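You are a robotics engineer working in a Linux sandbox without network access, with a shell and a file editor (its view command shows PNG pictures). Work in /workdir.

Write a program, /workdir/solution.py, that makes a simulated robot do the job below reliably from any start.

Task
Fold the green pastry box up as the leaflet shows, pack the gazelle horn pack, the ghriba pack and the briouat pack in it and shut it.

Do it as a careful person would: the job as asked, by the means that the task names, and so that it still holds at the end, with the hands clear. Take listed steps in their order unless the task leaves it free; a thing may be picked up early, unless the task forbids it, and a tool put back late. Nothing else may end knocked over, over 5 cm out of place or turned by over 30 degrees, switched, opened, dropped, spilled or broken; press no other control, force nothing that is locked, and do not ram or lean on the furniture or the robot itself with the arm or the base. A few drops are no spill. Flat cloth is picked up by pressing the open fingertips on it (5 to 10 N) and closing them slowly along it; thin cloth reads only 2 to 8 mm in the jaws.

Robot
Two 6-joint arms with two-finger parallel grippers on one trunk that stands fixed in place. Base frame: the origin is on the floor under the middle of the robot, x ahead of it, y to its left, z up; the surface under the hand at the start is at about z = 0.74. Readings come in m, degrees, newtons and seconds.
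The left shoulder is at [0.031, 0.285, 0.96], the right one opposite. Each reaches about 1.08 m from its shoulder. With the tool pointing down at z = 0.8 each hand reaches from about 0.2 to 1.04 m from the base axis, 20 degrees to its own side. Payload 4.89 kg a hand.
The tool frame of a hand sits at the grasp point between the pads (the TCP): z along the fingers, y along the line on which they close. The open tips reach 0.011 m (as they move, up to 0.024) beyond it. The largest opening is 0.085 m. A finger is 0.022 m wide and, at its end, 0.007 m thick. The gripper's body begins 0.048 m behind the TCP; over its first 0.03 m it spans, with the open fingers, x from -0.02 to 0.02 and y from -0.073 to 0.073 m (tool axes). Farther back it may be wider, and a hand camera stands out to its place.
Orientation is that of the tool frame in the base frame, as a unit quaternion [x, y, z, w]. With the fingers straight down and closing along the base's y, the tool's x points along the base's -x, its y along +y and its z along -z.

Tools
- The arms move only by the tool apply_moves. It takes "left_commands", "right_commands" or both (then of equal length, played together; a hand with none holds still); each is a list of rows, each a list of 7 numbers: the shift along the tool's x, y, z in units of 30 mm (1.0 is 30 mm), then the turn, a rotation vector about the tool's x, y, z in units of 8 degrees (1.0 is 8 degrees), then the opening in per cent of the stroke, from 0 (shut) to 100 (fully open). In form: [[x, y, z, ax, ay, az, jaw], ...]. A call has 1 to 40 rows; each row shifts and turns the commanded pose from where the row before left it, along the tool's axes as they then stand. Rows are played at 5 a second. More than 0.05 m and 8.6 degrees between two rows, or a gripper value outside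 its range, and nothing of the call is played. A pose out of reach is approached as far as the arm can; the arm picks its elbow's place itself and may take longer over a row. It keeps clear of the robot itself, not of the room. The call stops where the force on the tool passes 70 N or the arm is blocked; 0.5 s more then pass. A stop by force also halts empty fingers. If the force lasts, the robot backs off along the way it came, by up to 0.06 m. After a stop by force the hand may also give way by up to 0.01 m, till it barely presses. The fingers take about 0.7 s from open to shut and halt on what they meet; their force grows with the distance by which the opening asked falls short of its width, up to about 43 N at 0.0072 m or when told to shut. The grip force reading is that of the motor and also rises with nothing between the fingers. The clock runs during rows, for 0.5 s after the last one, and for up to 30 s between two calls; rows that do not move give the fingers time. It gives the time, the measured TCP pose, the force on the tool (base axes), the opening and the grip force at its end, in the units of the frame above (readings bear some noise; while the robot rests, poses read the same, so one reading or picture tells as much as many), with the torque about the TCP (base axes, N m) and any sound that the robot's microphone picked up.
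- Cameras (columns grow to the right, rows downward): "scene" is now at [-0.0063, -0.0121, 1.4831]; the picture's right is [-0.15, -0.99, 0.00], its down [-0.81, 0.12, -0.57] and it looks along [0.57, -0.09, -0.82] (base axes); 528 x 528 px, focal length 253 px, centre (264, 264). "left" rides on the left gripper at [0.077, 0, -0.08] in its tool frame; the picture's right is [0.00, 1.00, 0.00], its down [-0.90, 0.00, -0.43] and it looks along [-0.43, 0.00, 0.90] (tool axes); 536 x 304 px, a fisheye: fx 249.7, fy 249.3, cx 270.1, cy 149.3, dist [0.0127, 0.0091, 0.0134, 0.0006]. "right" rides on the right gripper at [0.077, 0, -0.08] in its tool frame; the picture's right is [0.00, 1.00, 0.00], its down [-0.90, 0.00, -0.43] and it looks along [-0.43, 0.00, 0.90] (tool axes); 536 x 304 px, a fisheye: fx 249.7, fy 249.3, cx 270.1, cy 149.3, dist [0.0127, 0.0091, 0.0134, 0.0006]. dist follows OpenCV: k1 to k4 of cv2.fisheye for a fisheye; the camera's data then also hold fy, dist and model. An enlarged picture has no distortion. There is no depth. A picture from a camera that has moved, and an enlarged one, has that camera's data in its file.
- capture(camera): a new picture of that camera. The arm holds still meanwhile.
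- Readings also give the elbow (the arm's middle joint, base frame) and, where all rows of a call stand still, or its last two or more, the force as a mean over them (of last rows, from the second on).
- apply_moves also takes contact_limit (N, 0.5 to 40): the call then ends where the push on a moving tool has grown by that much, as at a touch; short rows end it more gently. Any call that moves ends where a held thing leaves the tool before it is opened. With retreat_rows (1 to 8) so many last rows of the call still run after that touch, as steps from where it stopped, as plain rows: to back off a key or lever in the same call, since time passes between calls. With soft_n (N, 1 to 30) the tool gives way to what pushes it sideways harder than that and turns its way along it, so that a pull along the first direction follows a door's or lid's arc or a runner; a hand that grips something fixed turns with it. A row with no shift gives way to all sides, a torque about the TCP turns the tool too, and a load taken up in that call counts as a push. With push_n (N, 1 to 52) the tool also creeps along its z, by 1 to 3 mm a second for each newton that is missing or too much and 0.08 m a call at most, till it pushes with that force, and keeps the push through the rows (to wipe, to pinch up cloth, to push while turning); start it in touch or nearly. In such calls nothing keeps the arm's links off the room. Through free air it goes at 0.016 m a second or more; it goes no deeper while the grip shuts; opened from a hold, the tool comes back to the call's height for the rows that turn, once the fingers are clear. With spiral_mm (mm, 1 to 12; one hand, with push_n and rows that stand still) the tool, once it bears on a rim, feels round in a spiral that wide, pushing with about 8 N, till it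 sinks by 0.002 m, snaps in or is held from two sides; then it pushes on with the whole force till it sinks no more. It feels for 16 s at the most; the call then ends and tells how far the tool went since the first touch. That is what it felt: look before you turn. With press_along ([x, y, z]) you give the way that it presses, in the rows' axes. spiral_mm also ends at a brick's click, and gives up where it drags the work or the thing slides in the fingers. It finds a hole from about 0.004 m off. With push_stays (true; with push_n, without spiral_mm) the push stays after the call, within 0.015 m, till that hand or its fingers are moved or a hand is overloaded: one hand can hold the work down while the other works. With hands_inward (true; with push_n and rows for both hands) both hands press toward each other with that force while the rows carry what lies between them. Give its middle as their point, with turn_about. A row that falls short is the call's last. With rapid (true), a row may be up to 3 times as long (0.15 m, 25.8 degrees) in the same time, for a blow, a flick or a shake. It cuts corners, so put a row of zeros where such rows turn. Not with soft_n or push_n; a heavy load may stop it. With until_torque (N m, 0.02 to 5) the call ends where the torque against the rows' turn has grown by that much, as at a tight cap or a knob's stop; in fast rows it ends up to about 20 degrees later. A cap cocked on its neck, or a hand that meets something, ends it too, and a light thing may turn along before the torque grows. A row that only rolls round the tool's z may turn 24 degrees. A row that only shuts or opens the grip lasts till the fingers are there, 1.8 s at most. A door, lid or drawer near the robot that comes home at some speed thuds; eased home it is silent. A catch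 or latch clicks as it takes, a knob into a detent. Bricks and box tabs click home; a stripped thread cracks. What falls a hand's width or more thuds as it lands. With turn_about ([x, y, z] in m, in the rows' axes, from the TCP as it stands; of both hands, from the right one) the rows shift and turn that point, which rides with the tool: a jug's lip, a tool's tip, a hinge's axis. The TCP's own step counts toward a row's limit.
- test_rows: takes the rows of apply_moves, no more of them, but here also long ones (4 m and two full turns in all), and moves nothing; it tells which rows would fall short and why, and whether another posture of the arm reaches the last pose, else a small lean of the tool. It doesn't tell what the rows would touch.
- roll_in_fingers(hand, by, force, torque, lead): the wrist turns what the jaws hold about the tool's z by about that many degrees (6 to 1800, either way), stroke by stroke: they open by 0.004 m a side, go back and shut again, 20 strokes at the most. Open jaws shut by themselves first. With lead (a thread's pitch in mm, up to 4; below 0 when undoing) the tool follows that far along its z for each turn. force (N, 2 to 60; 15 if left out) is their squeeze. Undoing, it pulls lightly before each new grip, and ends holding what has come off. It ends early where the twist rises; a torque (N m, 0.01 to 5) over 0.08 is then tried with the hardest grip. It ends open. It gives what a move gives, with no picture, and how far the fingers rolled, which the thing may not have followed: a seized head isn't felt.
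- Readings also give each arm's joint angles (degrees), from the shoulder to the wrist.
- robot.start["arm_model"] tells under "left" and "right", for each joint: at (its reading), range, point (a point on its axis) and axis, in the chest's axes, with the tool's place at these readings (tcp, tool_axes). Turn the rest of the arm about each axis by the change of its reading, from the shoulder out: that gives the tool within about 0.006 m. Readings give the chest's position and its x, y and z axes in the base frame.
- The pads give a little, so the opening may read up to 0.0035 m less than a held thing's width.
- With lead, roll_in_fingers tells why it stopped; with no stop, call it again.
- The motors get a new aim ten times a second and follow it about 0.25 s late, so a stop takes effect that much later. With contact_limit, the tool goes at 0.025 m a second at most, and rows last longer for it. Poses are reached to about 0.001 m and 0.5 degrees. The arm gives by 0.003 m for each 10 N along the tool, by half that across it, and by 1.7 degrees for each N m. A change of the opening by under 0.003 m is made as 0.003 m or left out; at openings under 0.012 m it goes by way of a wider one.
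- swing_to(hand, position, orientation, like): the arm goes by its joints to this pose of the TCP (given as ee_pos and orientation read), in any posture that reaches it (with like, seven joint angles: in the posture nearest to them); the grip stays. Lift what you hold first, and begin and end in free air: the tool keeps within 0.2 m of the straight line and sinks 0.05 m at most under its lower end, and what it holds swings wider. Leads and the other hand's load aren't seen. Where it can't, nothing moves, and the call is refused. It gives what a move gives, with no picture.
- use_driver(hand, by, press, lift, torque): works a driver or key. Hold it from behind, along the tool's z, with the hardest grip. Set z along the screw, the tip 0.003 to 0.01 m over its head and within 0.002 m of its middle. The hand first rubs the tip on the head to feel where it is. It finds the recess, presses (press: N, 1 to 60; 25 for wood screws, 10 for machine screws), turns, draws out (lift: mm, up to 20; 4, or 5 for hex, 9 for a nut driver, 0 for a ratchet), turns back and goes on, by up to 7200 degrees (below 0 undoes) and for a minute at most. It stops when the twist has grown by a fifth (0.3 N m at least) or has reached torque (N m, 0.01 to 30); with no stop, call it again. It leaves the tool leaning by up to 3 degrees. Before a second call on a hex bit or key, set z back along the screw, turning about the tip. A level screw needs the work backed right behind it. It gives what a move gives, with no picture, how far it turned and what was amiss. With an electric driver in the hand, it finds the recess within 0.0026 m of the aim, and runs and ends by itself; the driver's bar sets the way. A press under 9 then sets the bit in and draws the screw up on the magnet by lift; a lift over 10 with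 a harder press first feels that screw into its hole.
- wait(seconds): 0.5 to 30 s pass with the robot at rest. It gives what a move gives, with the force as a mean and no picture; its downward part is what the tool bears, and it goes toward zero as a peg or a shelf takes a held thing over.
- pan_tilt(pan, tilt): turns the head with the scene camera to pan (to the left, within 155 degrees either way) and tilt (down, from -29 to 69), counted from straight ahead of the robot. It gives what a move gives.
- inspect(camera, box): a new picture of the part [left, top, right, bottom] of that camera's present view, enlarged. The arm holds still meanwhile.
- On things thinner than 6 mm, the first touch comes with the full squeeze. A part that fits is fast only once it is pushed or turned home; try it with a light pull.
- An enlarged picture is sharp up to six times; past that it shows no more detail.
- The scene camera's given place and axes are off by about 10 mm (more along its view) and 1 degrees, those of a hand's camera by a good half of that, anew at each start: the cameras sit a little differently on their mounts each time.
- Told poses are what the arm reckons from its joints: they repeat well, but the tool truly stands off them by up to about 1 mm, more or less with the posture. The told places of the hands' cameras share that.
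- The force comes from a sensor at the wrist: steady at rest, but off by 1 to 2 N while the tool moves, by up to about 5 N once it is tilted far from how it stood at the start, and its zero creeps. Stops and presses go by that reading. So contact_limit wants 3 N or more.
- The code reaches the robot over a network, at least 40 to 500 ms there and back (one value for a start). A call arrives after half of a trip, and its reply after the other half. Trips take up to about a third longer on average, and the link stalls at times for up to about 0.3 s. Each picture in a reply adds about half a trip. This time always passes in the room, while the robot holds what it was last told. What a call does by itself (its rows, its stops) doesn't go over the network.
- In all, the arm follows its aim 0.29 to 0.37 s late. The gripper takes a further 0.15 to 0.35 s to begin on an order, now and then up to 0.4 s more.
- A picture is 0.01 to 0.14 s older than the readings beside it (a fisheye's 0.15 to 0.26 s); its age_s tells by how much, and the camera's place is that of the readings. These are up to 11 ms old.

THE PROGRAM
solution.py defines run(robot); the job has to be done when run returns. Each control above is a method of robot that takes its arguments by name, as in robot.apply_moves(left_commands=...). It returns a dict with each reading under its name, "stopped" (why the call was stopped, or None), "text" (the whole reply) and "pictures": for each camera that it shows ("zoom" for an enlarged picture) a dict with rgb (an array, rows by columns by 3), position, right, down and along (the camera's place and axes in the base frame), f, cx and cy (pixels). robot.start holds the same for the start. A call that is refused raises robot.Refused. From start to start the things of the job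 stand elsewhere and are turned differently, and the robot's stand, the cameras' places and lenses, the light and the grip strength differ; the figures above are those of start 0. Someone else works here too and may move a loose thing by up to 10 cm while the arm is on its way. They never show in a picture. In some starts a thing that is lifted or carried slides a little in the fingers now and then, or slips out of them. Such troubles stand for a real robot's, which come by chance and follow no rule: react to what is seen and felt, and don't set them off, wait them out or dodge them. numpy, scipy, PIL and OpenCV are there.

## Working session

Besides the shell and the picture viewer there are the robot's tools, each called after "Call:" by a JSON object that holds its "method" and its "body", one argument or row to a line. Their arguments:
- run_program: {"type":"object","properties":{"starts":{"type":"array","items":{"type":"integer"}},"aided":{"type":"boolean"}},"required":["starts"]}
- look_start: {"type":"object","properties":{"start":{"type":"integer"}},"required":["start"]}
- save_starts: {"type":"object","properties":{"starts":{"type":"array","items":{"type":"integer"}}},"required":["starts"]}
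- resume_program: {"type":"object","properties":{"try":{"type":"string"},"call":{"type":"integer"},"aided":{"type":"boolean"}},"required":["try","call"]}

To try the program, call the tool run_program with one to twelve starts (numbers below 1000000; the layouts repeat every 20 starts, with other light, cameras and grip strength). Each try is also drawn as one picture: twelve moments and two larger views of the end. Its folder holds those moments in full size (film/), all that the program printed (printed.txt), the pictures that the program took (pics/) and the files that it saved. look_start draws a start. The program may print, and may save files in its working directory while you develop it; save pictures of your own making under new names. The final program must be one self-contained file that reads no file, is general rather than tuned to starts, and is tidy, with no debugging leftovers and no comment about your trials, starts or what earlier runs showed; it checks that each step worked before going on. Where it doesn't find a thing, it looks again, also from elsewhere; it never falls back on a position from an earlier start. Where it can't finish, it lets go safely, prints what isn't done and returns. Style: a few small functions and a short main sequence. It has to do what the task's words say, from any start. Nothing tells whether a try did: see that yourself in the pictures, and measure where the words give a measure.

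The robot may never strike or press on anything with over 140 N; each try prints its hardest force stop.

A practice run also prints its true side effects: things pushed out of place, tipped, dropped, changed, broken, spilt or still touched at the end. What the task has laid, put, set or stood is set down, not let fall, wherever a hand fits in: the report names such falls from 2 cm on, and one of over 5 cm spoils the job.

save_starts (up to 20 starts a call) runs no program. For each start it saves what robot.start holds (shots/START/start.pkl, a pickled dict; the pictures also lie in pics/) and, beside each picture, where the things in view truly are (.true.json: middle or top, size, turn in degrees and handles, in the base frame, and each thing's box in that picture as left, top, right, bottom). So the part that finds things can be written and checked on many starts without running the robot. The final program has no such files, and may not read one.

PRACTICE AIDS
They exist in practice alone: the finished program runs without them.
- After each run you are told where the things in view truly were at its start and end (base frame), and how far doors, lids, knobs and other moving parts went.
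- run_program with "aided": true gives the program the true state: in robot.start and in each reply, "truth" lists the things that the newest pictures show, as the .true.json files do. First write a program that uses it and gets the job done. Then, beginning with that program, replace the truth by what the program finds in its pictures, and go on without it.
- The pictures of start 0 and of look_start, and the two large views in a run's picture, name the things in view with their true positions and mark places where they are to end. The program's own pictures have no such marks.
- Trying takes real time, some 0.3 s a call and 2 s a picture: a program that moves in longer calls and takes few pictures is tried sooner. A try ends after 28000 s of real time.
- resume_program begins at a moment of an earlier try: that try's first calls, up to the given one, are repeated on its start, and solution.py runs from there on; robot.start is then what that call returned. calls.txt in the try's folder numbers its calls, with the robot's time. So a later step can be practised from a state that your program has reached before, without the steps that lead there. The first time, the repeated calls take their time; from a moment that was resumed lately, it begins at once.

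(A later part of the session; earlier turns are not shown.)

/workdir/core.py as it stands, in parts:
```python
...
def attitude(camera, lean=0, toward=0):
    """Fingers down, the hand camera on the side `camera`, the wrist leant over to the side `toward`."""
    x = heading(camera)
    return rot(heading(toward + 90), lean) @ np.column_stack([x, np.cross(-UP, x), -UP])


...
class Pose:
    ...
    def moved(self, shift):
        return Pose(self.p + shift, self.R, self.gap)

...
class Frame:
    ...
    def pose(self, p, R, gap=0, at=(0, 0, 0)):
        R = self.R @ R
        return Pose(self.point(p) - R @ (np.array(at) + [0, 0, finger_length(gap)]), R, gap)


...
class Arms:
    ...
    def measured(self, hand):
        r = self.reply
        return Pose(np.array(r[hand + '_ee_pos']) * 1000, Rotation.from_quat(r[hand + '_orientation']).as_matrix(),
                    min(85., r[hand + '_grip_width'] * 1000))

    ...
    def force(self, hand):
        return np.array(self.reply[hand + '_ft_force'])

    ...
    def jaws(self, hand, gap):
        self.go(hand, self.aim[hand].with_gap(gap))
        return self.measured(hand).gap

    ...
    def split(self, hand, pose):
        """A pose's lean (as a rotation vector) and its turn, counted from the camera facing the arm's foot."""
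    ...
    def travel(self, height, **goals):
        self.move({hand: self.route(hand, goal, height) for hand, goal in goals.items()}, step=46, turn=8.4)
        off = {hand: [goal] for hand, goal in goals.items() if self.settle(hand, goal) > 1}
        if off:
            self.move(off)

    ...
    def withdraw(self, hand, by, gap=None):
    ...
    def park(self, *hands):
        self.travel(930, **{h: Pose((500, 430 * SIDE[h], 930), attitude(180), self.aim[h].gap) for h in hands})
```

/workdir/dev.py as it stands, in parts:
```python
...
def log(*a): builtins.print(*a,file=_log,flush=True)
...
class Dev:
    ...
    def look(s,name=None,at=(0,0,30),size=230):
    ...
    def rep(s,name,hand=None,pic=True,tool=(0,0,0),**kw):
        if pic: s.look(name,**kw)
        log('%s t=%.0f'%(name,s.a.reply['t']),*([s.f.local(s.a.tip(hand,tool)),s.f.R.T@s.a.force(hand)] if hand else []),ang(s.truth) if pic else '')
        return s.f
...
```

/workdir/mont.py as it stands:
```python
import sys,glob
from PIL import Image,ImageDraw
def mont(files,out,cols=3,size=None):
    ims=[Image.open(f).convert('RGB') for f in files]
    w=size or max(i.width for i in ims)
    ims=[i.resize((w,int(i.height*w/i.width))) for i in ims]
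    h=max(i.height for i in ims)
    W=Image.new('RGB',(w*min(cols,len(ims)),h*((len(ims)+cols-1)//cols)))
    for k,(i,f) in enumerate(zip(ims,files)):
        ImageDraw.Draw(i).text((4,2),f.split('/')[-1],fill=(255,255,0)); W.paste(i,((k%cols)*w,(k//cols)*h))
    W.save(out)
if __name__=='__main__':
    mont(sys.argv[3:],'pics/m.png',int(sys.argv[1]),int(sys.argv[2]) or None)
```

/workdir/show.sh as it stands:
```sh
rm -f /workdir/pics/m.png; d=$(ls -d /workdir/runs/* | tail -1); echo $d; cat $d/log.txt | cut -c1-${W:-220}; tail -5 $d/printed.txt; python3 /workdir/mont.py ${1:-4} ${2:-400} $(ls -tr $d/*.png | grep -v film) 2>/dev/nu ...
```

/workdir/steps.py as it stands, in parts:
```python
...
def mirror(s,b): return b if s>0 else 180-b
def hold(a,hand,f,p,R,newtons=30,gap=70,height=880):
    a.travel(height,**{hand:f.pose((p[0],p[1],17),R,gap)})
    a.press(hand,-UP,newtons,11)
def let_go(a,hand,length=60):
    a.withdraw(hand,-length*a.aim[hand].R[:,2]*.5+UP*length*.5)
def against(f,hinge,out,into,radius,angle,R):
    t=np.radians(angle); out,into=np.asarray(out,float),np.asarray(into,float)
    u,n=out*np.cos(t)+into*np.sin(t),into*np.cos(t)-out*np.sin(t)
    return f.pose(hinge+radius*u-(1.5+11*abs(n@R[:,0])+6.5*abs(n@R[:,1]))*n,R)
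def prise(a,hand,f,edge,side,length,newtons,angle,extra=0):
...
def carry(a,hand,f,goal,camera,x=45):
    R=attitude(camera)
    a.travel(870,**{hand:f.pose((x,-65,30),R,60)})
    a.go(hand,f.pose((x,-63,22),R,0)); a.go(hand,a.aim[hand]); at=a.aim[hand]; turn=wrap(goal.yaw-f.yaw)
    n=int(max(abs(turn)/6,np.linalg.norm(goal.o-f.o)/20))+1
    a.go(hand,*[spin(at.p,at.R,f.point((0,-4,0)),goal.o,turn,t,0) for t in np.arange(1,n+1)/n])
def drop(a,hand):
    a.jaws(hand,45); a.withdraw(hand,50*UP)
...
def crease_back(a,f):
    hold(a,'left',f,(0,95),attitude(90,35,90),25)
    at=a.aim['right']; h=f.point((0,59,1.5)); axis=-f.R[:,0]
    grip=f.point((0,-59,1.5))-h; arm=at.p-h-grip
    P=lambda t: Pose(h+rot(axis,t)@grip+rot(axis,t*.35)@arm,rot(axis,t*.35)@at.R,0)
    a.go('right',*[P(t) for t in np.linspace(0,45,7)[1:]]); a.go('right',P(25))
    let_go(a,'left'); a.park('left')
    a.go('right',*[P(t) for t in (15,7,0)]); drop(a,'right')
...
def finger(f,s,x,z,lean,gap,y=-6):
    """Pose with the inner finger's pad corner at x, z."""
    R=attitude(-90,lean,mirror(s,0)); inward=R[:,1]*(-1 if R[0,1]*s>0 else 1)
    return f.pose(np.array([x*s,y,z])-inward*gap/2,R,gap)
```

View /workdir/pics/m.png

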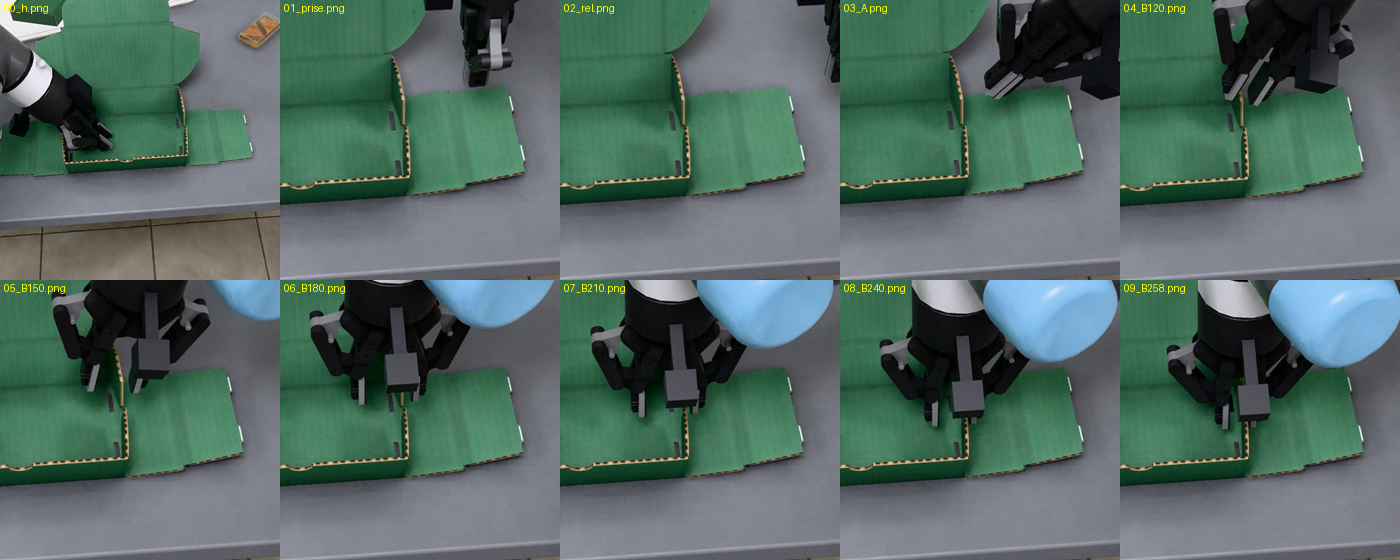

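```bash
cd /workdir; cat > solution.py <<'EOF'
import sys; sys.path.insert(0,'/workdir')
from steps import *
@guarded
def run(robot):
    a=Arms(robot); d=Dev(a); f=d.look()
    s,H,W=1,'left','right'; K=dict(at=(90*s,0,40),size=130)
    hold(a,H,f,(-30*s,-6),attitude(mirror(s,180),33,mirror(s,180)),25,16); f=d.rep('h',H,pic=False)
    log('held',prise(a,W,f,(209.3*s,0),mirror(s,0),111,8,45,1)); f=d.rep('rel',W,**K)
    c=lambda t:(np.cos(np.radians(t)),np.sin(np.radians(t)))
    A=lambda t: finger(f,s,98.3+95*c(t)[0]+1.5*c(t)[1],1.5+95*c(t)[1]-1.5*c(t)[0],np.interp(t,[40,90],[45,35]),0)
    a.travel(850,**{W:A(4).moved(f.R@[45*s,0,0])})
    a.go(W,*[A(t) for t in np.linspace(4,90,10)],step=15); d.rep('A',W,**K)
    def B(t):
        x,z=97+38*c(t)[0]+3*c(t)[1],57+38*c(t)[1]-3*c(t)[0]
        return finger(f,s,x,z,np.interp(t,[90,170],[35,0]),max(0,102-x) if t>110 else 0)
    t0=90
    for t1 in (110,130,150,180,210,240,258):
        a.go(W,*[B(t) for t in np.linspace(t0,t1,6)[1:]],step=10); t0=t1; d.rep('B%d'%t1,W,**K); log(a.measured(W).gap,a.reply[W+'_grip_force'],[l for l in a.reply['text'].split('\n') if 'sound' in l or 'click' in l])
    a.go(W,f.pose((95*s,-6,18),a.aim[W].R,0)); a.go(W,*[a.aim[W]]*3); d.rep('pinch',W,**K); log(a.measured(W).gap,a.reply['text'][-300:])
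    a.jaws(W,35); a.withdraw(W,70*UP); a.park(W); d.rep('free',W,**K)
EOF
```

```text
(no output)
```

Call:
{"method": "resume_program", "body": {
  "try": "028_start18",
  "call": 121,
  "aided": true
}}

```text
start 18: the program ran to its end; ended at 381 s after 31 calls; force stops 1, the hardest at 70 N; side effects: feast box right side is still touched; feast box right inner is still touched; feast box front is still touched; picture: runs/030_start18/film.png
truly, at the start (base frame, m): green pastry box middle [0.596, -0.073, 0.741], turned -87.0 degrees; gazelle horn pack middle [0.672, -0.34, 0.749], turned -107.0 degrees; green pastry box inside top [0.599, -0.073, 0.743], turned -87.0 degrees; ghriba pack middle [0.608, 0.231, 0.749], turned -75.0 degrees; briouat pack middle [0.824, -0.28, 0.749], turned 44.0 degrees; green pastry box left inner wall middle [0.585, 0.111, 0.741], turned to 0.0 degrees (shut 90.0, open 0.0); green pastry box left wall top middle [0.587, 0.081, 0.741], turned to 0.0 degrees (shut 90.0, open 0.0); green pastry box left outer wall middle [0.588, 0.052, 0.741], turned to -0.0 degrees (shut 90.0, open 0.0); green pastry box left front ear middle [0.505, 0.043, 0.741], turned to -0.0 degrees (shut 90.0, open 0.0); green pastry box left back ear middle [0.673, 0.052, 0.741], turned to 0.0 degrees (shut 90.0, open 0.0); green pastry box right inner wall middle [0.606, -0.257, 0.741], turned to 0.0 degrees (shut 90.0, open 0.0); green pastry box right wall top middle [0.604, -0.228, 0.741], turned to 0.0 degrees (shut 90.0, open 0.0); green pastry box right back ear middle [0.686, -0.189, 0.741], turned to 0.0 degrees (shut 90.0, open 0.0); green pastry box right outer wall middle [0.603, -0.198, 0.741], turned to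 -0.0 degrees (shut 90.0, open 0.0); green pastry box right lid wing middle [0.772, -0.17, 0.741], turned to 0.0 degrees (shut 90.0, open 0.0); green pastry box left lid wing middle [0.76, 0.043, 0.741], turned to 0.0 degrees (shut 90.0, open 0.0)
truly, at the end (base frame, m): green pastry box middle [0.585, -0.002, 0.741], turned -99.0 degrees; gazelle horn pack middle [0.672, -0.34, 0.749], turned -107.0 degrees; green pastry box inside top [0.589, -0.002, 0.743], turned -99.0 degrees; ghriba pack middle [0.6, 0.459, 0.749], turned -90.0 degrees; briouat pack middle [0.824, -0.28, 0.749], turned 44.0 degrees; green pastry box right wall top middle [0.57, -0.098, 0.798], turned to 17.4 degrees (shut 90.0, open 0.0); green pastry box right inner wall middle [0.574, -0.076, 0.787], turned to 106.3 degrees (shut 90.0, open 0.0); green pastry box right outer wall middle [0.57, -0.099, 0.768], turned to 89.6 degrees (shut 90.0, open 0.0); green pastry box right front ear middle [0.529, -0.089, 0.774], turned to 89.7 degrees (shut 90.0, open 0.0); green pastry box left front ear middle [0.558, 0.101, 0.774], turned to 85.7 degrees (shut 90.0, open 0.0); green pastry box right back ear middle [0.612, -0.102, 0.774], turned to 89.8 degrees (shut 90.0, open 0.0); green pastry box front wall middle [0.518, 0.009, 0.766], turned to 71.3 degrees (shut 90.0, open 0.0); green pastry box left back ear middle [0.642, 0.088, 0.774], turned to 85.7 degrees (shut 90.0, open 0.0); green pastry box left outer wall middle [0.604, 0.122, 0.742], turned to 0.8 degrees (shut 90.0, open 0.0); green pastry box back wall middle [0.652, -0.012, 0.767], turned to 71.7 degrees (shut 90.0, open 0.0); green pastry box right lid wing middle [0.662, -0.121, 0.848], turned to 0.3 degrees (shut 90.0,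 open 0.0)
truly, parts that move: green pastry box left inner wall turns from 90 (shut) to 0 (open) degrees: 0 at the start, 0 to 0.7 on the way, 0.7 at the end; green pastry box left wall top turns from 90 (shut) to 0 (open) degrees: 0 at the start, -0.8 to 0 on the way, -0.8 at the end; green pastry box left outer wall turns from 90 (shut) to 0 (open) degrees: -0 at the start, -0 to 0.9 on the way, 0.8 at the end; green pastry box left front ear turns from 90 (shut) to 0 (open) degrees: -0 at the start, -0 to 85.9 on the way, 85.7 at the end; green pastry box left back ear turns from 90 (shut) to 0 (open) degrees: 0 at the start, 0 to 85.9 on the way, 85.7 at the end; green pastry box right inner wall turns from 90 (shut) to 0 (open) degrees: 0 at the start, -0.4 to 106.3 on the way, 106.3 at the end; green pastry box right wall top turns from 90 (shut) to 0 (open) degrees: 0 at the start, -0.7 to 43 on the way, 17.4 at the end; green pastry box right back ear turns from 90 (shut) to 0 (open) degrees: 0 at the start, 0 to 112.7 on the way, 89.8 at the end
```

```bash
cd /workdir; ./show.sh 5 280
```

```text
/workdir/runs/030_start18
h t=336 [-29.9  -5.1   8.7] [-0.  -4.9 26.2] 
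preload 8.898879539782106 [209.   -0.2  -0.3]
held 2.3989204548263023
rel t=349 [233.1   0.4  79.1] [-0.3 -0.6 -0.4] !box(571,1,741,-90,t0) BW=74 FW=72 LBE=86 LFE=86 RFE=86
A t=360 [100.2  -6.2  95.5] [-1.   1.9  1.3] !box(571,1,741,-90,t0) BW=74 FW=72 LBE=86 LFE=86 RBE=89 RFE=89 RIW=5 ROW=88 RWT=6
B110 t=362 [87.4 -6.2 92.9] [0.3 0.5 2. ] !box(571,1,741,-90,t0) BW=74 FW=72 LBE=86 LFE=86 RBE=101 RFE=100 RIW=8 ROW=93 RWT=9
0.0 24.2 []
B130 t=365 [88.5 -6.2 83.5] [0.4 1.3 2.1] !box(571,1,741,-90,t0) BW=73 FW=72 LBE=86 LFE=86 RBE=111 RFE=108 RIW=13 ROW=96 RWT=19
28.0 0.0 []
B150 t=368 [84.2 -5.9 75.6] [ 1.  -1.2  3.2] !box(571,1,741,-90,t0) BW=72 FW=70 LBE=86 LFE=86 RBE=113 RFE=110 RIW=13 ROW=96 RWT=36
36.4 0.7 []
B180 t=370 [80.2 -6.  60.4] [-0.3  0.7  4.2] !box(571,1,741,-90,t0) BW=71 FW=70 LBE=86 LFE=86 RBE=108 RFE=109 RIW=40 ROW=96 RWT=43
41.6 0.4 []
B210 t=373 [81.8 -5.8 44.8] [-1.2 -1.7 11.7] !box(571,1,741,-90,t0) BW=69 FW=68 LBE=86 LFE=86 RBE=89 RFE=89 RIW=96 ROW=89 RWT=20
42.0 6.9 []
B240 t=375 [84.6 -6.3 44.7] [ -2.9 -10.6  47.7] !box(572,1,741,-90,t0) BW=70 FW=69 LBE=86 LFE=86 RBE=90 RFE=90 RIW=104 ROW=90 RWT=16
32.9 24.9 []
B258 t=378 [86.6 -6.  44.9] [-12.5 -11.8  55.5] !box(572,1,741,-90,t0) BW=71 FW=70 LBE=86 LFE=86 RBE=89 RFE=89 RIW=106 ROW=89 RWT=17
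28.299999999999997 25.2 []
[('left_ee_pos', [0.5683, 0.045, 0.7696]), ('left_ft_force', [-0.3, 0.2, 3.2]), ('left_grip_force', 0.0), ('right_ee_pos', [0.567, -0.0886, 0.8073]), ('right_ft_force', [-0.8, -2.2, 6.7]), ('right_grip_force', 17.4)] Fil
File "solution.py", line 19, in run
core.Trouble: stopped in row 8 (left hand): the force on the tool passed its limit at 70 N (the readings are from after the stop); the commanded pose is now the measured one
```

View /workdir/pics/m.png

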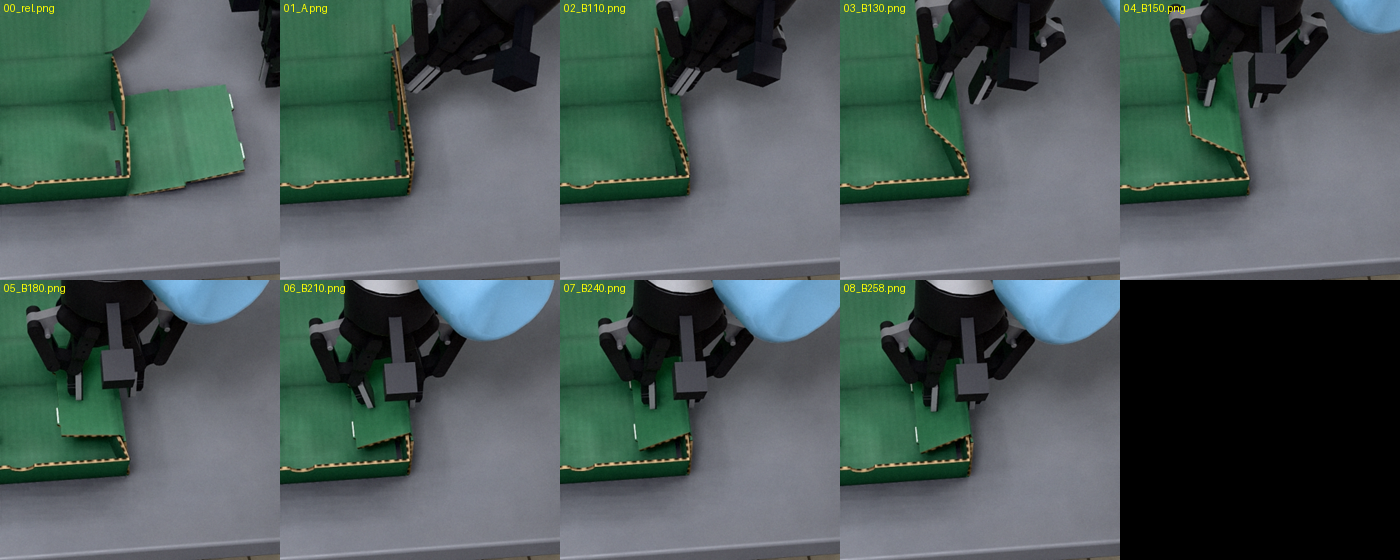

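```bash
cd /workdir
for r in 021 022 023 024 025 026 027 028; do echo == $r; grep -h -E "BW=(1[0-9][0-9]|[789][0-9])" runs/${r}_*/log.txt | cut -c1-170 | head -7; done; cat runs/024_start18/calls.txt | cut -c1-90 | sed -n '1,52p' | awk '{printf "%s | ", $0} END {print ""}' | cut -c1-2500
```

```text
== 021
s90 t=130 [ 22.8  70.5 185.9] [-1.4  2.  -1.1] !box(557,-48,798,-1,t23) BW=85 L=8 LOW=-5 LWT=-2
s130 t=134 [ 41.1  16.1 148.2] [0.2 3.1 1.9] !box(537,-100,769,-23,t15) BW=105 L=3 LLW=-26 LOW=-15 LWT=-2
s150 t=137 [ 55.5 -31.4  95.3] [-0.1  1.   1.1] !box(540,-97,753,-21,t11) BW=130 FW=69 L=6 LLW=-12 LOW=-27 LWT=-2
s164 t=141 [ 60.1 -49.9  55.9] [-2.3  1.8  4.8] !box(541,-96,752,-20,t10) BW=142 FW=69 L=26 LBE=-11 LLW=-15 LOW=-26 LWT=-2
== 022
s90 t=133 [ -1.9  69.3 186.2] [-1.4  1.6 -1.8] !box(628,-48,745,0,t1) BW=83 FW=70 L=10 LIW=2
s90 t=139 [ -1.5  69.8 109.6] [-1.5  1.9 -1.5] !box(628,-48,745,0,t1) BW=87 L=5
s130 t=142 [-1.6 -4.1 87.4] [-0.6  1.6  0.3] !box(628,-48,742,0,t0) BW=127 FW=70 L=6
s150 t=144 [ -0.6 -29.7  57.7] [-1.4  4.9  3.8] !box(628,-49,742,0,t0) BW=139 FW=70 L=20 LBE=-5
s157 t=146 [ -0.9 -35.8  47.6] [-0.5  5.4  6.7] !box(628,-49,742,0,t0) BW=143 FW=64 L=27 LBE=-13
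== 023
s90 t=134 [-34.4 101.4 182. ] [-1.6  1.4 -1.8] !box(630,-47,744,0,t0) BW=73 FW=70 L=10 LIW=2 LOW=-2
s130 t=142 [-34.9  -5.6  87.7] [-0.8  2.   0.2] !box(630,-47,742,0,t0) BW=127 FW=70 L=6
s150 t=144 [-34.7 -31.7  59.1] [-1.4  4.6  3.6] !box(630,-48,742,0,t0) BW=139 FW=70 L=20 LBE=-5
s156 t=146 [-34.3 -37.6  49.2] [-0.7  3.9  5.8] !box(630,-48,742,0,t0) BW=142 FW=68 L=27 LBE=-11
s160 t=147 [-33.9 -40.4  45.5] [-1.3  3.7  7.5] !box(630,-48,742,0,t0) BW=145 FW=55 L=27 LBE=-18
carried t=171 [-122.8   56.2   22.2] [ 0.5  0.1 -0.1] !box(623,-31,741,-9,t0) BW=70 FW=55 L=11 LBE=-6
free t=180 !box(624,-29,741,-11,t0) BW=70 FW=55 L=11 LBE=-6
== 024
== 025
== 026
peak t=118 [-16.6   0.5  84.4] [-1.   0.1  1.9] !box(614,-94,742,-6,t0) BW=100 FW=74 L=51 LFE=-4 TF=-3
== 027
p1 t=114 [-24.9 101.2 181.3] [-1.2  1.4 -1.6] !box(623,-50,745,0,t1) BW=73 FW=74 L=10 LFE=-5 LIW=2 LOW=-2
p5 t=124 [-25.2  21.8 126.7] [-1.   1.6 -0.6] !box(623,-50,742,0,t0) BW=106 FW=74 L=7 LFE=-5
p6 t=127 [-24.4 -41.3  84.5] [-0.4  1.5  1.1] !box(623,-50,742,0,t0) BW=136 FW=74 L=10 LFE=-5
== 028
peak t=120 [-24.7 -37.9  84.8] [-0.7  1.9  0.1] !box(623,-50,742,0,t0) BW=136 FW=74 L=9 LFE=-5
peak t=120 [-24.7 -37.9  84.8] [-0.7  1.9  0.1] !box(623,-50,742,0,t0) BW=136 FW=74 L=9 LBE=-2 LFE=-5
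ear t=197 [69.3 33.1 20.1] [ 0.2 -0.7  1.2] !box(570,0,742,-90,t0) BW=74 LFE=-5 RBE=143 RFE=-5
ear t=270 [-67.3  32.7  20.4] [-1.5 -3.2 -0.3] !box(570,1,742,-90,t0) BW=74 LBE=144 LFE=-5 RBE=85 RFE=86
1 1.3 s pan_tilt | 2 1.5 s capture | 3 1.8 s capture | 4 2.1 s inspect | 5 4.7 s apply_moves | 6 5.8 s apply_moves | 7 7.5 s apply_moves | 8 9.9 s apply_moves | 9 11.0 s apply_moves | 10 12.7 s apply_moves | 11 14.2 s apply_moves | 12 20.9 s apply_moves | 13 22.0 s apply_moves | 14 25.1 s apply_moves | 15 26.2 s apply_moves | 16 26.4 s inspect | 17 30.8 s apply_moves | 18 31.9 s apply_moves | 19 33.0 s apply_moves | 20 36.2 s apply_moves | 21 38.6 s apply_moves | 22 40.1 s apply_moves | 23 40.3 s inspect | 24 43.5 s apply_moves | 25 47.4 s apply_moves | 26 47.6 s inspect | 27 49.6 s apply_moves | 28 51.0 s apply_moves | 29 52.0 s apply_moves | 30 58.5 s apply_moves | 31 59.6 s apply_moves | 32 59.8 s inspect | 33 65.0 s apply_moves | 34 66.9 s apply_moves | 35 68.0 s apply_moves | 36 71.8 s apply_moves | 37 72.0 s inspect | 38 76.6 s apply_moves | 39 77.7 s apply_moves | 40 80.8 s apply_moves | 41 82.8 s apply_moves | 42 84.1 s apply_moves | 43 85.4 s apply_moves | 44 86.5 s apply_moves | 45 90.8 s apply_moves | 46 91.8 s apply_moves | 47 93.4 s apply_moves | 48 95.0 s apply_moves | 49 96.6 s apply_moves | 50 96.8 s inspect | 51 99.7 s apply_moves | 52 100.8 s apply_moves | 
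```

```bash
cd /workdir; cat runs/024_start18/log.txt | cut -c1-150; cat > solution.py <<'EOF'
import sys; sys.path.insert(0,'/workdir')
from steps import *
@guarded
def run(robot):
    a=Arms(robot); d=Dev(a); f=d.look(); W='right'
    d.rep('s',W,size=150)
    h=np.array([32,-59,1.5])
    P=lambda t: against(f,h,(0,-1,0),UP,42,t,attitude(-90,np.interp(t,[130,160],[30,15]),-90))
    arc=lambda t0,t1:[P(t) for t in np.linspace(t0,t1,int(abs(t1-t0)/8)+2)]
    a.travel(790,**{W:P(30).moved(f.R@[0,-32,0])})
    t0=30
    for peak,dw in ((145,0),(145,25),(155,0),(155,25),(165,0),(165,25)):
        a.go(W,*arc(t0,peak),step=12); t0=65
        if dw: a.reply=robot.wait(seconds=dw)
        d.rep('p%d'%peak,W,size=150); a.go(W,*arc(peak,65),step=12); d.rep('r',W,size=150)
    a.reply=robot.wait(seconds=30); d.rep('r',W,size=150)
EOF
```

```text
h t=26 [28.7 12.3  7.4] [-0.7 -2.5 38.9] !box(596,-73,741,-87,t0)
preload 15.986248879395264 [  28.1 -112.2   -0.3]
held 10.805256983749247
prise t=40 [28.4 11.7  7.2] [-1.4  3.4 37.2] !box(598,-73,741,-87,t0) FW=25
fold t=47 [ 32.5 -28.3  27.8] [  1.1 -11.8   5.8] !box(598,-73,741,-87,t0) FW=143 LFE=-17 RFE=-17
rest t=60 [ 32.5 -75.4  63.8] [0.3 0.1 0.1] !box(598,-73,741,-87,t0) FW=74 LFE=-5 RFE=-5
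carried t=72 [ 44.7 -59.3  22.3] [-1.3 -0.9  2.3] !box(622,-50,742,0,t0) FW=90 LFE=-5 RFE=-5
creased t=97 !box(622,-50,742,0,t1) BW=14 FW=74 LFE=-5 RFE=-5
peak t=122 [-28.   90.2  40. ] [-15.   15.3  33.9] !box(613,-115,741,-8,t0) BW=66 L=20 LFE=-4 TF=-114
back t=136 !box(613,-115,742,-8,t0) FW=74 L=7 LFE=-4 RFE=-5 TF=-51
turned t=156 !box(569,0,741,-90,t0) LFE=-4 RFE=-5
ear t=176 [151.9  83.7  18.2] [5.3 1.  2.6] !box(537,92,741,-96,t0) BW=33 LFE=-4 RBE=8
earrest t=179 [251.6  95.5  32.3] [-2.3  0.5  0.7] !box(537,93,741,-97,t0) BW=33 FW=73 LFE=-4
ear t=188 [ 64.6 -41.   18.8] [-0.2  1.3  1.2] !box(543,91,741,-93,t0) BW=32 FW=70 LFE=-4 RFE=162
earrest t=191 [163.9 -48.8  33.2] [-1.8 -0.3  0.6] !box(543,91,741,-93,t0) BW=32 FW=70 LFE=-4 RFE=86
File "/workdir/dev.py", line 50, in run
File "solution.py", line 21, in run
File "/workdir/steps.py", line 69, in fold_ear
core.Trouble: stopped in row 5 (right hand): the force on the tool passed its limit at 70 N (the readings are from after the stop); the commanded pose
```

Call:
{"method": "resume_program", "body": {
  "try": "024_start18",
  "call": 16,
  "aided": true
}}

```text
start 18: the program ran to its end; ended at 189 s after 34 calls; force stops 0; side effects: feast box is still touched; picture: runs/031_start18/film.png
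truly, at the start (base frame, m): green pastry box middle [0.596, -0.073, 0.741], turned -87.0 degrees; gazelle horn pack middle [0.672, -0.34, 0.749], turned -107.0 degrees; green pastry box inside top [0.599, -0.073, 0.743], turned -87.0 degrees; ghriba pack middle [0.608, 0.231, 0.749], turned -75.0 degrees; briouat pack middle [0.824, -0.28, 0.749], turned 44.0 degrees; green pastry box left inner wall middle [0.585, 0.111, 0.741], turned to 0.0 degrees (shut 90.0, open 0.0); green pastry box left wall top middle [0.587, 0.081, 0.741], turned to 0.0 degrees (shut 90.0, open 0.0); green pastry box left outer wall middle [0.588, 0.052, 0.741], turned to -0.0 degrees (shut 90.0, open 0.0); green pastry box left front ear middle [0.505, 0.043, 0.741], turned to -0.0 degrees (shut 90.0, open 0.0); green pastry box left back ear middle [0.673, 0.052, 0.741], turned to 0.0 degrees (shut 90.0, open 0.0); green pastry box right inner wall middle [0.606, -0.257, 0.741], turned to 0.0 degrees (shut 90.0, open 0.0); green pastry box right wall top middle [0.604, -0.228, 0.741], turned to 0.0 degrees (shut 90.0, open 0.0); green pastry box right back ear middle [0.686, -0.189, 0.741], turned to 0.0 degrees (shut 90.0, open 0.0); green pastry box right outer wall middle [0.603, -0.198, 0.741], turned to -0.0 degrees (shut 90.0, open 0.0); green pastry box right lid wing middle [0.772, -0.17, 0.741], turned to 0.0 degrees (shut 90.0, open 0.0); green pastry box left lid wing middle [0.76, 0.043, 0.741], turned to 0.0 degrees (shut 90.0, open 0.0)
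truly, at the end (base frame, m): green pastry box middle [0.596, -0.074, 0.741], turned -87.0 degrees; gazelle horn pack middle [0.672, -0.34, 0.749], turned -107.0 degrees; green pastry box inside top [0.6, -0.073, 0.743], turned -87.0 degrees; ghriba pack middle [0.6, 0.459, 0.749], turned -90.0 degrees; briouat pack middle [0.824, -0.28, 0.749], turned 44.0 degrees; green pastry box front wall middle [0.511, -0.078, 0.742], turned to 0.0 degrees (shut 90.0, open 0.0); green pastry box back wall middle [0.682, -0.069, 0.741], turned to 0.0 degrees (shut 90.0, open 0.0); green pastry box right outer wall middle [0.603, -0.198, 0.742], turned to 0.1 degrees (shut 90.0, open 0.0); green pastry box right front ear middle [0.519, -0.199, 0.742], turned to 0.0 degrees (shut 90.0, open 0.0); green pastry box right back ear middle [0.687, -0.189, 0.742], turned to 0.1 degrees (shut 90.0, open 0.0); green pastry box right wall top middle [0.605, -0.228, 0.742], turned to -0.0 degrees (shut 90.0, open 0.0); green pastry box lid middle [0.765, -0.064, 0.742], turned to -0.0 degrees (shut 90.0, open 0.0); green pastry box left outer wall middle [0.589, 0.051, 0.742], turned to 0.0 degrees (shut 90.0, open 0.0); green pastry box right inner wall middle [0.607, -0.257, 0.742], turned to -0.0 degrees (shut 90.0, open 0.0); green pastry box left front ear middle [0.505, 0.042, 0.742], turned to 0.0 degrees (shut 90.0, open 0.0); green pastry box left back ear middle [0.673, 0.052, 0.742], turned to 0.0 degrees (shut 90.0, open 0.0)
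truly, parts that move: green pastry box left inner wall turns from 90 (shut) to 0 (open) degrees: 0 at the start, 0 to 0 on the way, 0 at the end; green pastry box left wall top turns from 90 (shut) to 0 (open) degrees: 0 at the start, 0 to 0 on the way, 0 at the end; green pastry box left outer wall turns from 90 (shut) to 0 (open) degrees: -0 at the start, -0 to -0 on the way, 0 at the end; green pastry box left front ear turns from 90 (shut) to 0 (open) degrees: -0 at the start, -0 to -0 on the way, 0 at the end; green pastry box left back ear turns from 90 (shut) to 0 (open) degrees: 0 at the start, 0 to 0 on the way, 0 at the end; green pastry box right inner wall turns from 90 (shut) to 0 (open) degrees: 0 at the start, 0 to 0 on the way, -0 at the end; green pastry box right wall top turns from 90 (shut) to 0 (open) degrees: 0 at the start, 0 to 0 on the way, -0 at the end; green pastry box right back ear turns from 90 (shut) to 0 (open) degrees: 0 at the start, 0 to 0.1 on the way, 0.1 at the end
```

```bash
cd /workdir; ./show.sh 7 200
```

```text
/workdir/runs/031_start18
s t=26 [274.1  84.9 296.8] [-0.6  0.   0. ] !box(596,-73,741,-87,t0)
p145 t=37 [ 32.1 -26.9  28.5] [-0.3 -1.2 -0.7] !box(596,-73,741,-87,t0)
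r t=41 [ 32.3 -88.5  34.3] [ 0.1 -0.4 -0.8] !box(596,-73,741,-87,t0)
p145 t=70 [ 32.1 -27.6  28.5] [ 1.  -0.9  0.4] !box(596,-73,741,-87,t0)
r t=74 [ 31.9 -88.7  34.7] [0.3 0.1 0.2] !box(596,-73,741,-87,t0)
p155 t=78 [ 32.  -23.1  22. ] [ 0.1 -0.7  0.3] !box(596,-73,741,-87,t0)
r t=82 [ 32.2 -88.5  35.1] [ 0.5 -0.8 -0.5] !box(596,-73,741,-87,t0)
p155 t=112 [ 32.  -22.6  22.4] [ 0.2 -0.9  0.4] !box(596,-73,741,-87,t0)
r t=116 [ 31.9 -88.6  34.6] [ 0.6 -0.1 -0.5] !box(596,-73,741,-87,t0)
p165 t=120 [ 32.  -19.4  13.6] [-0.1 -0.4  0.2] !box(596,-73,741,-87,t0)
r t=124 [ 32.2 -88.6  35.1] [ 0.3 -0.9 -0.4] !box(596,-73,741,-87,t0)
p165 t=154 [ 32.  -19.6  13.8] [-0.3  0.3  0. ] !box(596,-73,741,-87,t0)
r t=158 [ 32.4 -88.8  34.4] [ 0.4 -0.  -0.4] !box(596,-73,741,-87,t0)
r t=189 [ 31.5 -88.7  34.3] [ 0.3 -0.3 -0.3] !box(596,-74,741,-87,t0)
```

Call:
{"method": "resume_program", "body": {
  "try": "024_start18",
  "call": 23,
  "aided": true
}}

```text
start 18: the program ran to its end; ended at 200 s after 33 calls; force stops 0; side effects: feast box is still touched; picture: runs/032_start18/film.png
truly, at the start (base frame, m): green pastry box middle [0.596, -0.073, 0.741], turned -87.0 degrees; gazelle horn pack middle [0.672, -0.34, 0.749], turned -107.0 degrees; green pastry box inside top [0.599, -0.073, 0.743], turned -87.0 degrees; ghriba pack middle [0.608, 0.231, 0.749], turned -75.0 degrees; briouat pack middle [0.824, -0.28, 0.749], turned 44.0 degrees; green pastry box left inner wall middle [0.585, 0.111, 0.741], turned to 0.0 degrees (shut 90.0, open 0.0); green pastry box left wall top middle [0.587, 0.081, 0.741], turned to 0.0 degrees (shut 90.0, open 0.0); green pastry box left outer wall middle [0.588, 0.052, 0.741], turned to -0.0 degrees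 (shut 90.0, open 0.0); green pastry box left front ear middle [0.505, 0.043, 0.741], turned to -0.0 degrees (shut 90.0, open 0.0); green pastry box left back ear middle [0.673, 0.052, 0.741], turned to 0.0 degrees (shut 90.0, open 0.0); green pastry box right inner wall middle [0.606, -0.257, 0.741], turned to 0.0 degrees (shut 90.0, open 0.0); green pastry box right wall top middle [0.604, -0.228, 0.741], turned to 0.0 degrees (shut 90.0, open 0.0); green pastry box right back ear middle [0.686, -0.189, 0.741], turned to 0.0 degrees (shut 90.0, open 0.0); green pastry box right outer wall middle [0.603, -0.198, 0.741], turned to -0.0 degrees (shut 90.0, open 0.0); green pastry box right lid wing middle [0.772, -0.17, 0.741], turned to 0.0 degrees (shut 90.0, open 0.0); green pastry box left lid wing middle [0.76, 0.043, 0.741], turned to 0.0 degrees (shut 90.0, open 0.0)
truly, at the end (base frame, m): green pastry box middle [0.598, -0.074, 0.741], turned -87.0 degrees; gazelle horn pack middle [0.672, -0.34, 0.749], turned -107.0 degrees; green pastry box inside top [0.602, -0.073, 0.743], turned -87.0 degrees; ghriba pack middle [0.6, 0.459, 0.749], turned -90.0 degrees; briouat pack middle [0.824, -0.28, 0.749], turned 44.0 degrees; green pastry box front wall middle [0.542, -0.077, 0.768], turned to 96.0 degrees (shut 90.0, open 0.0); green pastry box back wall middle [0.684, -0.068, 0.742], turned to 0.1 degrees (shut 90.0, open 0.0); green pastry box right front ear middle [0.531, -0.191, 0.768], turned to -43.8 degrees (shut 90.0, open 0.0); green pastry box right outer wall middle [0.606, -0.198, 0.742], turned to 0.2 degrees (shut 90.0, open 0.0); green pastry box right back ear middle [0.689, -0.189, 0.742], turned to 0.1 degrees (shut 90.0, open 0.0); green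 pastry box right wall top middle [0.607, -0.228, 0.742], turned to -0.0 degrees (shut 90.0, open 0.0); green pastry box left front ear middle [0.517, 0.035, 0.768], turned to -43.8 degrees (shut 90.0, open 0.0); green pastry box lid middle [0.767, -0.063, 0.742], turned to -0.2 degrees (shut 90.0, open 0.0); green pastry box left outer wall middle [0.591, 0.051, 0.742], turned to 0.0 degrees (shut 90.0, open 0.0); green pastry box right inner wall middle [0.609, -0.257, 0.742], turned to -0.0 degrees (shut 90.0, open 0.0); green pastry box left back ear middle [0.675, 0.052, 0.742], turned to 0.0 degrees (shut 90.0, open 0.0)
truly, parts that move: green pastry box left inner wall turns from 90 (shut) to 0 (open) degrees: 0 at the start, 0 to 0 on the way, 0 at the end; green pastry box left wall top turns from 90 (shut) to 0 (open) degrees: 0 at the start, 0 to 0 on the way, 0 at the end; green pastry box left outer wall turns from 90 (shut) to 0 (open) degrees: -0 at the start, -0 to -0 on the way, 0 at the end; green pastry box left front ear turns from 90 (shut) to 0 (open) degrees: -0 at the start, -76.6 to -0 on the way, -43.8 at the end; green pastry box left back ear turns from 90 (shut) to 0 (open) degrees: 0 at the start, 0 to 0 on the way, 0 at the end; green pastry box right inner wall turns from 90 (shut) to 0 (open) degrees: 0 at the start, 0 to 0 on the way, -0 at the end; green pastry box right wall top turns from 90 (shut) to 0 (open) degrees: 0 at the start, 0 to 0 on the way, -0 at the end; green pastry box right back ear turns from 90 (shut) to 0 (open) degrees: 0 at the start, 0 to 0.1 on the way, 0.1 at the end
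```

```bash
cd /workdir; ./show.sh 7 200
```

```text
/workdir/runs/032_start18
s t=40 [  27.4 -127.9   41.8] [-0.1  0.2  0.6] !box(598,-73,741,-87,t0) FW=25
p145 t=48 [ 31.4 -28.2  31.8] [ 0.9 -7.4  6.5] !box(598,-73,741,-87,t0) FW=141 LFE=-13 RFE=-13
r t=52 [ 32.2 -88.3  34.7] [ 0.2 -0.9 -0.8] !box(598,-73,741,-87,t0) FW=74
p145 t=81 [ 31.9 -28.2  29.9] [ 0.2 -6.4  4.1] !box(598,-73,741,-87,t0) FW=143 LFE=-18 RFE=-18
r t=85 [ 32.  -88.6  34.3] [ 0.6  0.3 -0.1] !box(598,-73,741,-87,t0) FW=85 LFE=-7 RFE=-7
p155 t=89 [ 31.9 -25.6  26.2] [  2.5 -13.5  11.9] !box(598,-73,741,-87,t0) FW=150 LFE=-36 RFE=-36
r t=93 [ 31.7 -87.5  34.1] [ 0.3 -0.5  0.2] !box(598,-73,741,-87,t0) FW=87 LFE=-20 RFE=-20
p155 t=123 [ 31.8 -23.4  23.6] [ 1.8 -6.1  5.6] !box(598,-73,741,-87,t0) FW=152 LFE=-50 RFE=-50
r t=127 [ 32.  -88.2  34.5] [-0.6  0.   0.3] !box(598,-73,741,-87,t0) FW=91 LFE=-27 RFE=-27
p165 t=131 [ 31.4 -20.8  17.4] [-0.  -9.  10.9] !box(598,-73,741,-87,t0) FW=160 LFE=-74 RFE=-74
r t=135 [ 32.1 -87.9  34.5] [ 0.2 -0.4 -0.3] !box(598,-73,741,-87,t0) FW=93 LFE=-36 RFE=-36
p165 t=165 [ 31.6 -20.2  17.2] [ 0.7 -7.5 10.1] !box(598,-73,741,-87,t0) FW=160 LFE=-77 RFE=-77
r t=169 [ 32.1 -88.2  34.3] [ 0.6 -0.2 -0.4] !box(598,-73,741,-87,t0) FW=96 LFE=-44 RFE=-44
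r t=200 [ 31.1 -88.2  34.2] [ 0.7 -0.2 -0.5] !box(598,-74,741,-87,t0) FW=96 LFE=-44 RFE=-44
```

```bash
cd /workdir
cat >> steps.py <<'EOF'
def dwell(a,s): a.reply=a.robot.wait(seconds=s)
def fold_front(a,d,hand,f,x,peak):
    h=np.array([x,-59,1.5])
    P=lambda t: against(f,h,(0,-1,0),UP,np.interp(t,[60,125,peak],[42,47,40]),t,attitude(-90,30,-90))
    a.travel(790,**{hand:P(28).moved(f.R@[0,-32,0])})
    a.go(hand,*[P(t) for t in np.linspace(28,peak,16)],step=12); dwell(a,25); d.rep('FW',hand)
    a.go(hand,*[P(t) for t in np.linspace(peak,70,8)]); a.withdraw(hand,f.R@[0,-25,50])
def fold_back(a,d,f,peak):
    H,W='right','left'
    hold(a,H,f,(-155,-15),attitude(180,28,180),30,50)
    h=np.array([-40,59,1.5])
    P=lambda t,r: against(f,h,(0,1,0),UP,r,t,attitude(90,np.interp(t,[70,130],[52,28]),90))
    arc=lambda r,t0,t1: [P(t,r) for t in np.linspace(t0,t1,int(abs(t1-t0)/8)+2)]
    a.travel(830,left=P(12,185).moved(f.R@[0,45,0]))
    a.go(W,*arc(185,12,80),*arc(185,80,17),P(17,128),*arc(128,17,135),*arc(128,135,55),step=30); d.rep('b1',W,size=300)
    a.go(W,P(50,47),*arc(47,50,125),*[P(t,r) for t,r in zip(np.linspace(125,peak,5),np.linspace(47,40,5))],step=15); dwell(a,25); d.rep('peak',W,size=300)
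    a.go(W,*arc(45,peak,65)); a.withdraw(W,f.R@[0,70,50]); let_go(a,H); a.park(H,W)
def fold_ear(a,hand,f,s,back,wall,peak):
    e=1 if back else -1; t=np.radians(wall)
    up=np.array([0,e*np.cos(t),np.sin(t)]); into=np.array([0,-e*np.sin(t),np.cos(t)])
    h=np.array([95*s,59*e,1.5])+14*up
    def P(t,r=38):
        R=attitude(mirror(s,-80),40,mirror(s,np.interp(t,[30,130],[10,-30]))) if back else attitude(mirror(s,-105),30,mirror(s,-5))
        return against(f,h,(s,0,0),into,r,t,R)
    a.travel(860,**{hand:P(-42).moved(f.R@[50*s,0,0])})
    a.go(hand,*[P(t) for t in np.linspace(-42,peak,18)],step=15); dwell(a,15)
    a.go(hand,*[P(t) for t in np.linspace(peak,60,6)],P(60).moved(f.R@[45*s,0,15]))
def roll_side(a,d,f,s,H,W):
    K=dict(at=(90*s,0,40),size=130)
    hold(a,H,f,(-30*s,-6),attitude(mirror(s,180),33,mirror(s,180)),25,16); f=d.rep('h',H,pic=False)
    log('held',prise(a,W,f,(209.3*s,0),mirror(s,0),111,8,45,1)); f=d.rep('rel',W,**K)
    c=lambda t:(np.cos(np.radians(t)),np.sin(np.radians(t)))
    A=lambda t: finger(f,s,98.3+95*c(t)[0]+1.5*c(t)[1],1.5+95*c(t)[1]-1.5*c(t)[0],np.interp(t,[40,90],[45,35]),0)
    a.travel(850,**{W:A(4).moved(f.R@[45*s,0,0])})
    a.go(W,*[A(t) for t in np.linspace(4,90,10)],step=15)
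    def B(t):
        x,z=97+38*c(t)[0]+3*c(t)[1],57+38*c(t)[1]-3*c(t)[0]
        return finger(f,s,x,z,np.interp(t,[90,170],[35,0]),max(0,104-x) if t>110 else 0)
    t0=90
    for t1 in (150,180,210,230,245,258):
        a.go(W,*[B(t) for t in np.linspace(t0,t1,6)[1:]],step=10); t0=t1; d.rep('B%d'%t1,W,**K); log(a.measured(W).gap,a.reply[W+'_grip_force'],[l for l in a.reply['text'].split('\n') if 'sound' in l or 'click' in l])
        if a.force(W)[2]>25: return
    a.go(W,f.pose((95*s,-6,18),a.aim[W].R,0)); a.go(W,*[a.aim[W]]*3); d.rep('pinch',W,**K); log(a.measured(W).gap,a.reply['text'][-300:])
    a.jaws(W,35); a.withdraw(W,70*UP); a.park(W); d.rep('free',W,**K)
EOF
cat > solution.py <<'EOF'
import sys; sys.path.insert(0,'/workdir')
from steps import *
@guarded
def run(robot):
    a=Arms(robot); d=Dev(a); f=d.look(); W='right'; H='left'
    fold_front(a,d,W,f,32,151); let_go(a,H); a.park(H); f=d.rep('rest')
    carry(a,W,f,Frame(622,-50,0),180); f=d.look(); crease_back(a,f); f=d.rep('creased')
    fold_back(a,d,f,151); f=d.rep('back')
    carry(a,W,f,Frame(570,0,-90),180,-45); drop(a,W); f=d.rep('turned')
    for s,H,W in ((1,'left','right'),(-1,'right','left')):
        hold(a,H,f,(-175*s,0),attitude(mirror(s,180),20,mirror(s,180)),30,66); f=d.look()
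        for back in (1,0): fold_ear(a,W,f,s,back,88,148)
        let_go(a,H); a.park(H,W); f=d.rep('ears')
    roll_side(a,d,f,1,'left','right')
EOF
```

```text
(no output)
```

Call:
{"method": "resume_program", "body": {
  "try": "024_start18",
  "call": 23,
  "aided": true
}}

```text
start 18: the program ran to its end; ended at 415 s after 124 calls; force stops 0; side effects: feast box left side is still touched; feast box left front ear is still touched; picture: runs/033_start18/film.png
truly, at the start (base frame, m): green pastry box middle [0.596, -0.073, 0.741], turned -87.0 degrees; gazelle horn pack middle [0.672, -0.34, 0.749], turned -107.0 degrees; green pastry box inside top [0.599, -0.073, 0.743], turned -87.0 degrees; ghriba pack middle [0.608, 0.231, 0.749], turned -75.0 degrees; briouat pack middle [0.824, -0.28, 0.749], turned 44.0 degrees; green pastry box left inner wall middle [0.585, 0.111, 0.741], turned to 0.0 degrees (shut 90.0, open 0.0); green pastry box left wall top middle [0.587, 0.081, 0.741], turned to 0.0 degrees (shut 90.0, open 0.0); green pastry box left outer wall middle [0.588, 0.052, 0.741], turned to -0.0 degrees (shut 90.0, open 0.0); green pastry box left front ear middle [0.505, 0.043, 0.741], turned to -0.0 degrees (shut 90.0, open 0.0); green pastry box left back ear middle [0.673, 0.052, 0.741], turned to 0.0 degrees (shut 90.0, open 0.0); green pastry box right inner wall middle [0.606, -0.257, 0.741], turned to 0.0 degrees (shut 90.0, open 0.0); green pastry box right wall top middle [0.604, -0.228, 0.741], turned to 0.0 degrees (shut 90.0, open 0.0); green pastry box right back ear middle [0.686, -0.189, 0.741], turned to 0.0 degrees (shut 90.0, open 0.0); green pastry box right outer wall middle [0.603, -0.198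, 0.741], turned to -0.0 degrees (shut 90.0, open 0.0); green pastry box right lid wing middle [0.772, -0.17, 0.741], turned to 0.0 degrees (shut 90.0, open 0.0); green pastry box left lid wing middle [0.76, 0.043, 0.741], turned to 0.0 degrees (shut 90.0, open 0.0)
truly, at the end (base frame, m): green pastry box middle [0.551, -0.057, 0.79], turned -111.0 degrees; gazelle horn pack middle [0.672, -0.34, 0.749], turned -107.0 degrees; green pastry box inside top [0.555, -0.058, 0.791], turned -111.0 degrees; ghriba pack middle [0.6, 0.459, 0.749], turned -90.0 degrees; briouat pack middle [0.824, -0.28, 0.749], turned 44.0 degrees; green pastry box left front ear middle [0.548, 0.06, 0.763], turned to 59.9 degrees (shut 90.0, open 0.0); green pastry box left outer wall middle [0.591, 0.048, 0.741], turned to 29.6 degrees (shut 90.0, open 0.0); green pastry box right wall top middle [0.519, -0.142, 0.894], turned to 44.7 degrees (shut 90.0, open 0.0); green pastry box left wall top middle [0.601, 0.076, 0.742], turned to 1.3 degrees (shut 90.0, open 0.0); green pastry box left back ear middle [0.622, 0.021, 0.768], turned to 86.7 degrees (shut 90.0, open 0.0); green pastry box right inner wall middle [0.529, -0.117, 0.89], turned to 68.5 degrees (shut 90.0, open 0.0); green pastry box right outer wall middle [0.52, -0.141, 0.865], turned to 52.6 degrees (shut 90.0, open 0.0); green pastry box right lid wing middle [0.613, -0.121, 0.938], turned to -1.5 degrees (shut 90.0, open 0.0); green pastry box left inner wall middle [0.611, 0.103, 0.742], turned to 0.4 degrees (shut 90.0, open 0.0); green pastry box right back ear middle [0.563, -0.136, 0.863], turned to 86.3 degrees (shut 90.0, open 0.0); green pastry box right front ear middle [0.489, -0.108, 0.865], turned to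 85.2 degrees (shut 90.0, open 0.0)
truly, parts that move: green pastry box left inner wall turns from 90 (shut) to 0 (open) degrees: 0 at the start, 0 to 1.3 on the way, 0.4 at the end; green pastry box left wall top turns from 90 (shut) to 0 (open) degrees: 0 at the start, -1.1 to 1.3 on the way, 1.3 at the end; green pastry box left outer wall turns from 90 (shut) to 0 (open) degrees: -0 at the start, -0.1 to 29.8 on the way, 29.6 at the end; green pastry box left front ear turns from 90 (shut) to 0 (open) degrees: -0 at the start, -27.6 to 145.8 on the way, 59.9 at the end; green pastry box left back ear turns from 90 (shut) to 0 (open) degrees: 0 at the start, -31.2 to 146.8 on the way, 86.7 at the end; green pastry box right inner wall turns from 90 (shut) to 0 (open) degrees: 0 at the start, -0.4 to 121.4 on the way, 68.5 at the end; green pastry box right wall top turns from 90 (shut) to 0 (open) degrees: 0 at the start, -0.7 to 96.6 on the way, 44.7 at the end; green pastry box right back ear turns from 90 (shut) to 0 (open) degrees: 0 at the start, -31.2 to 144 on the way, 86.3 at the end
```

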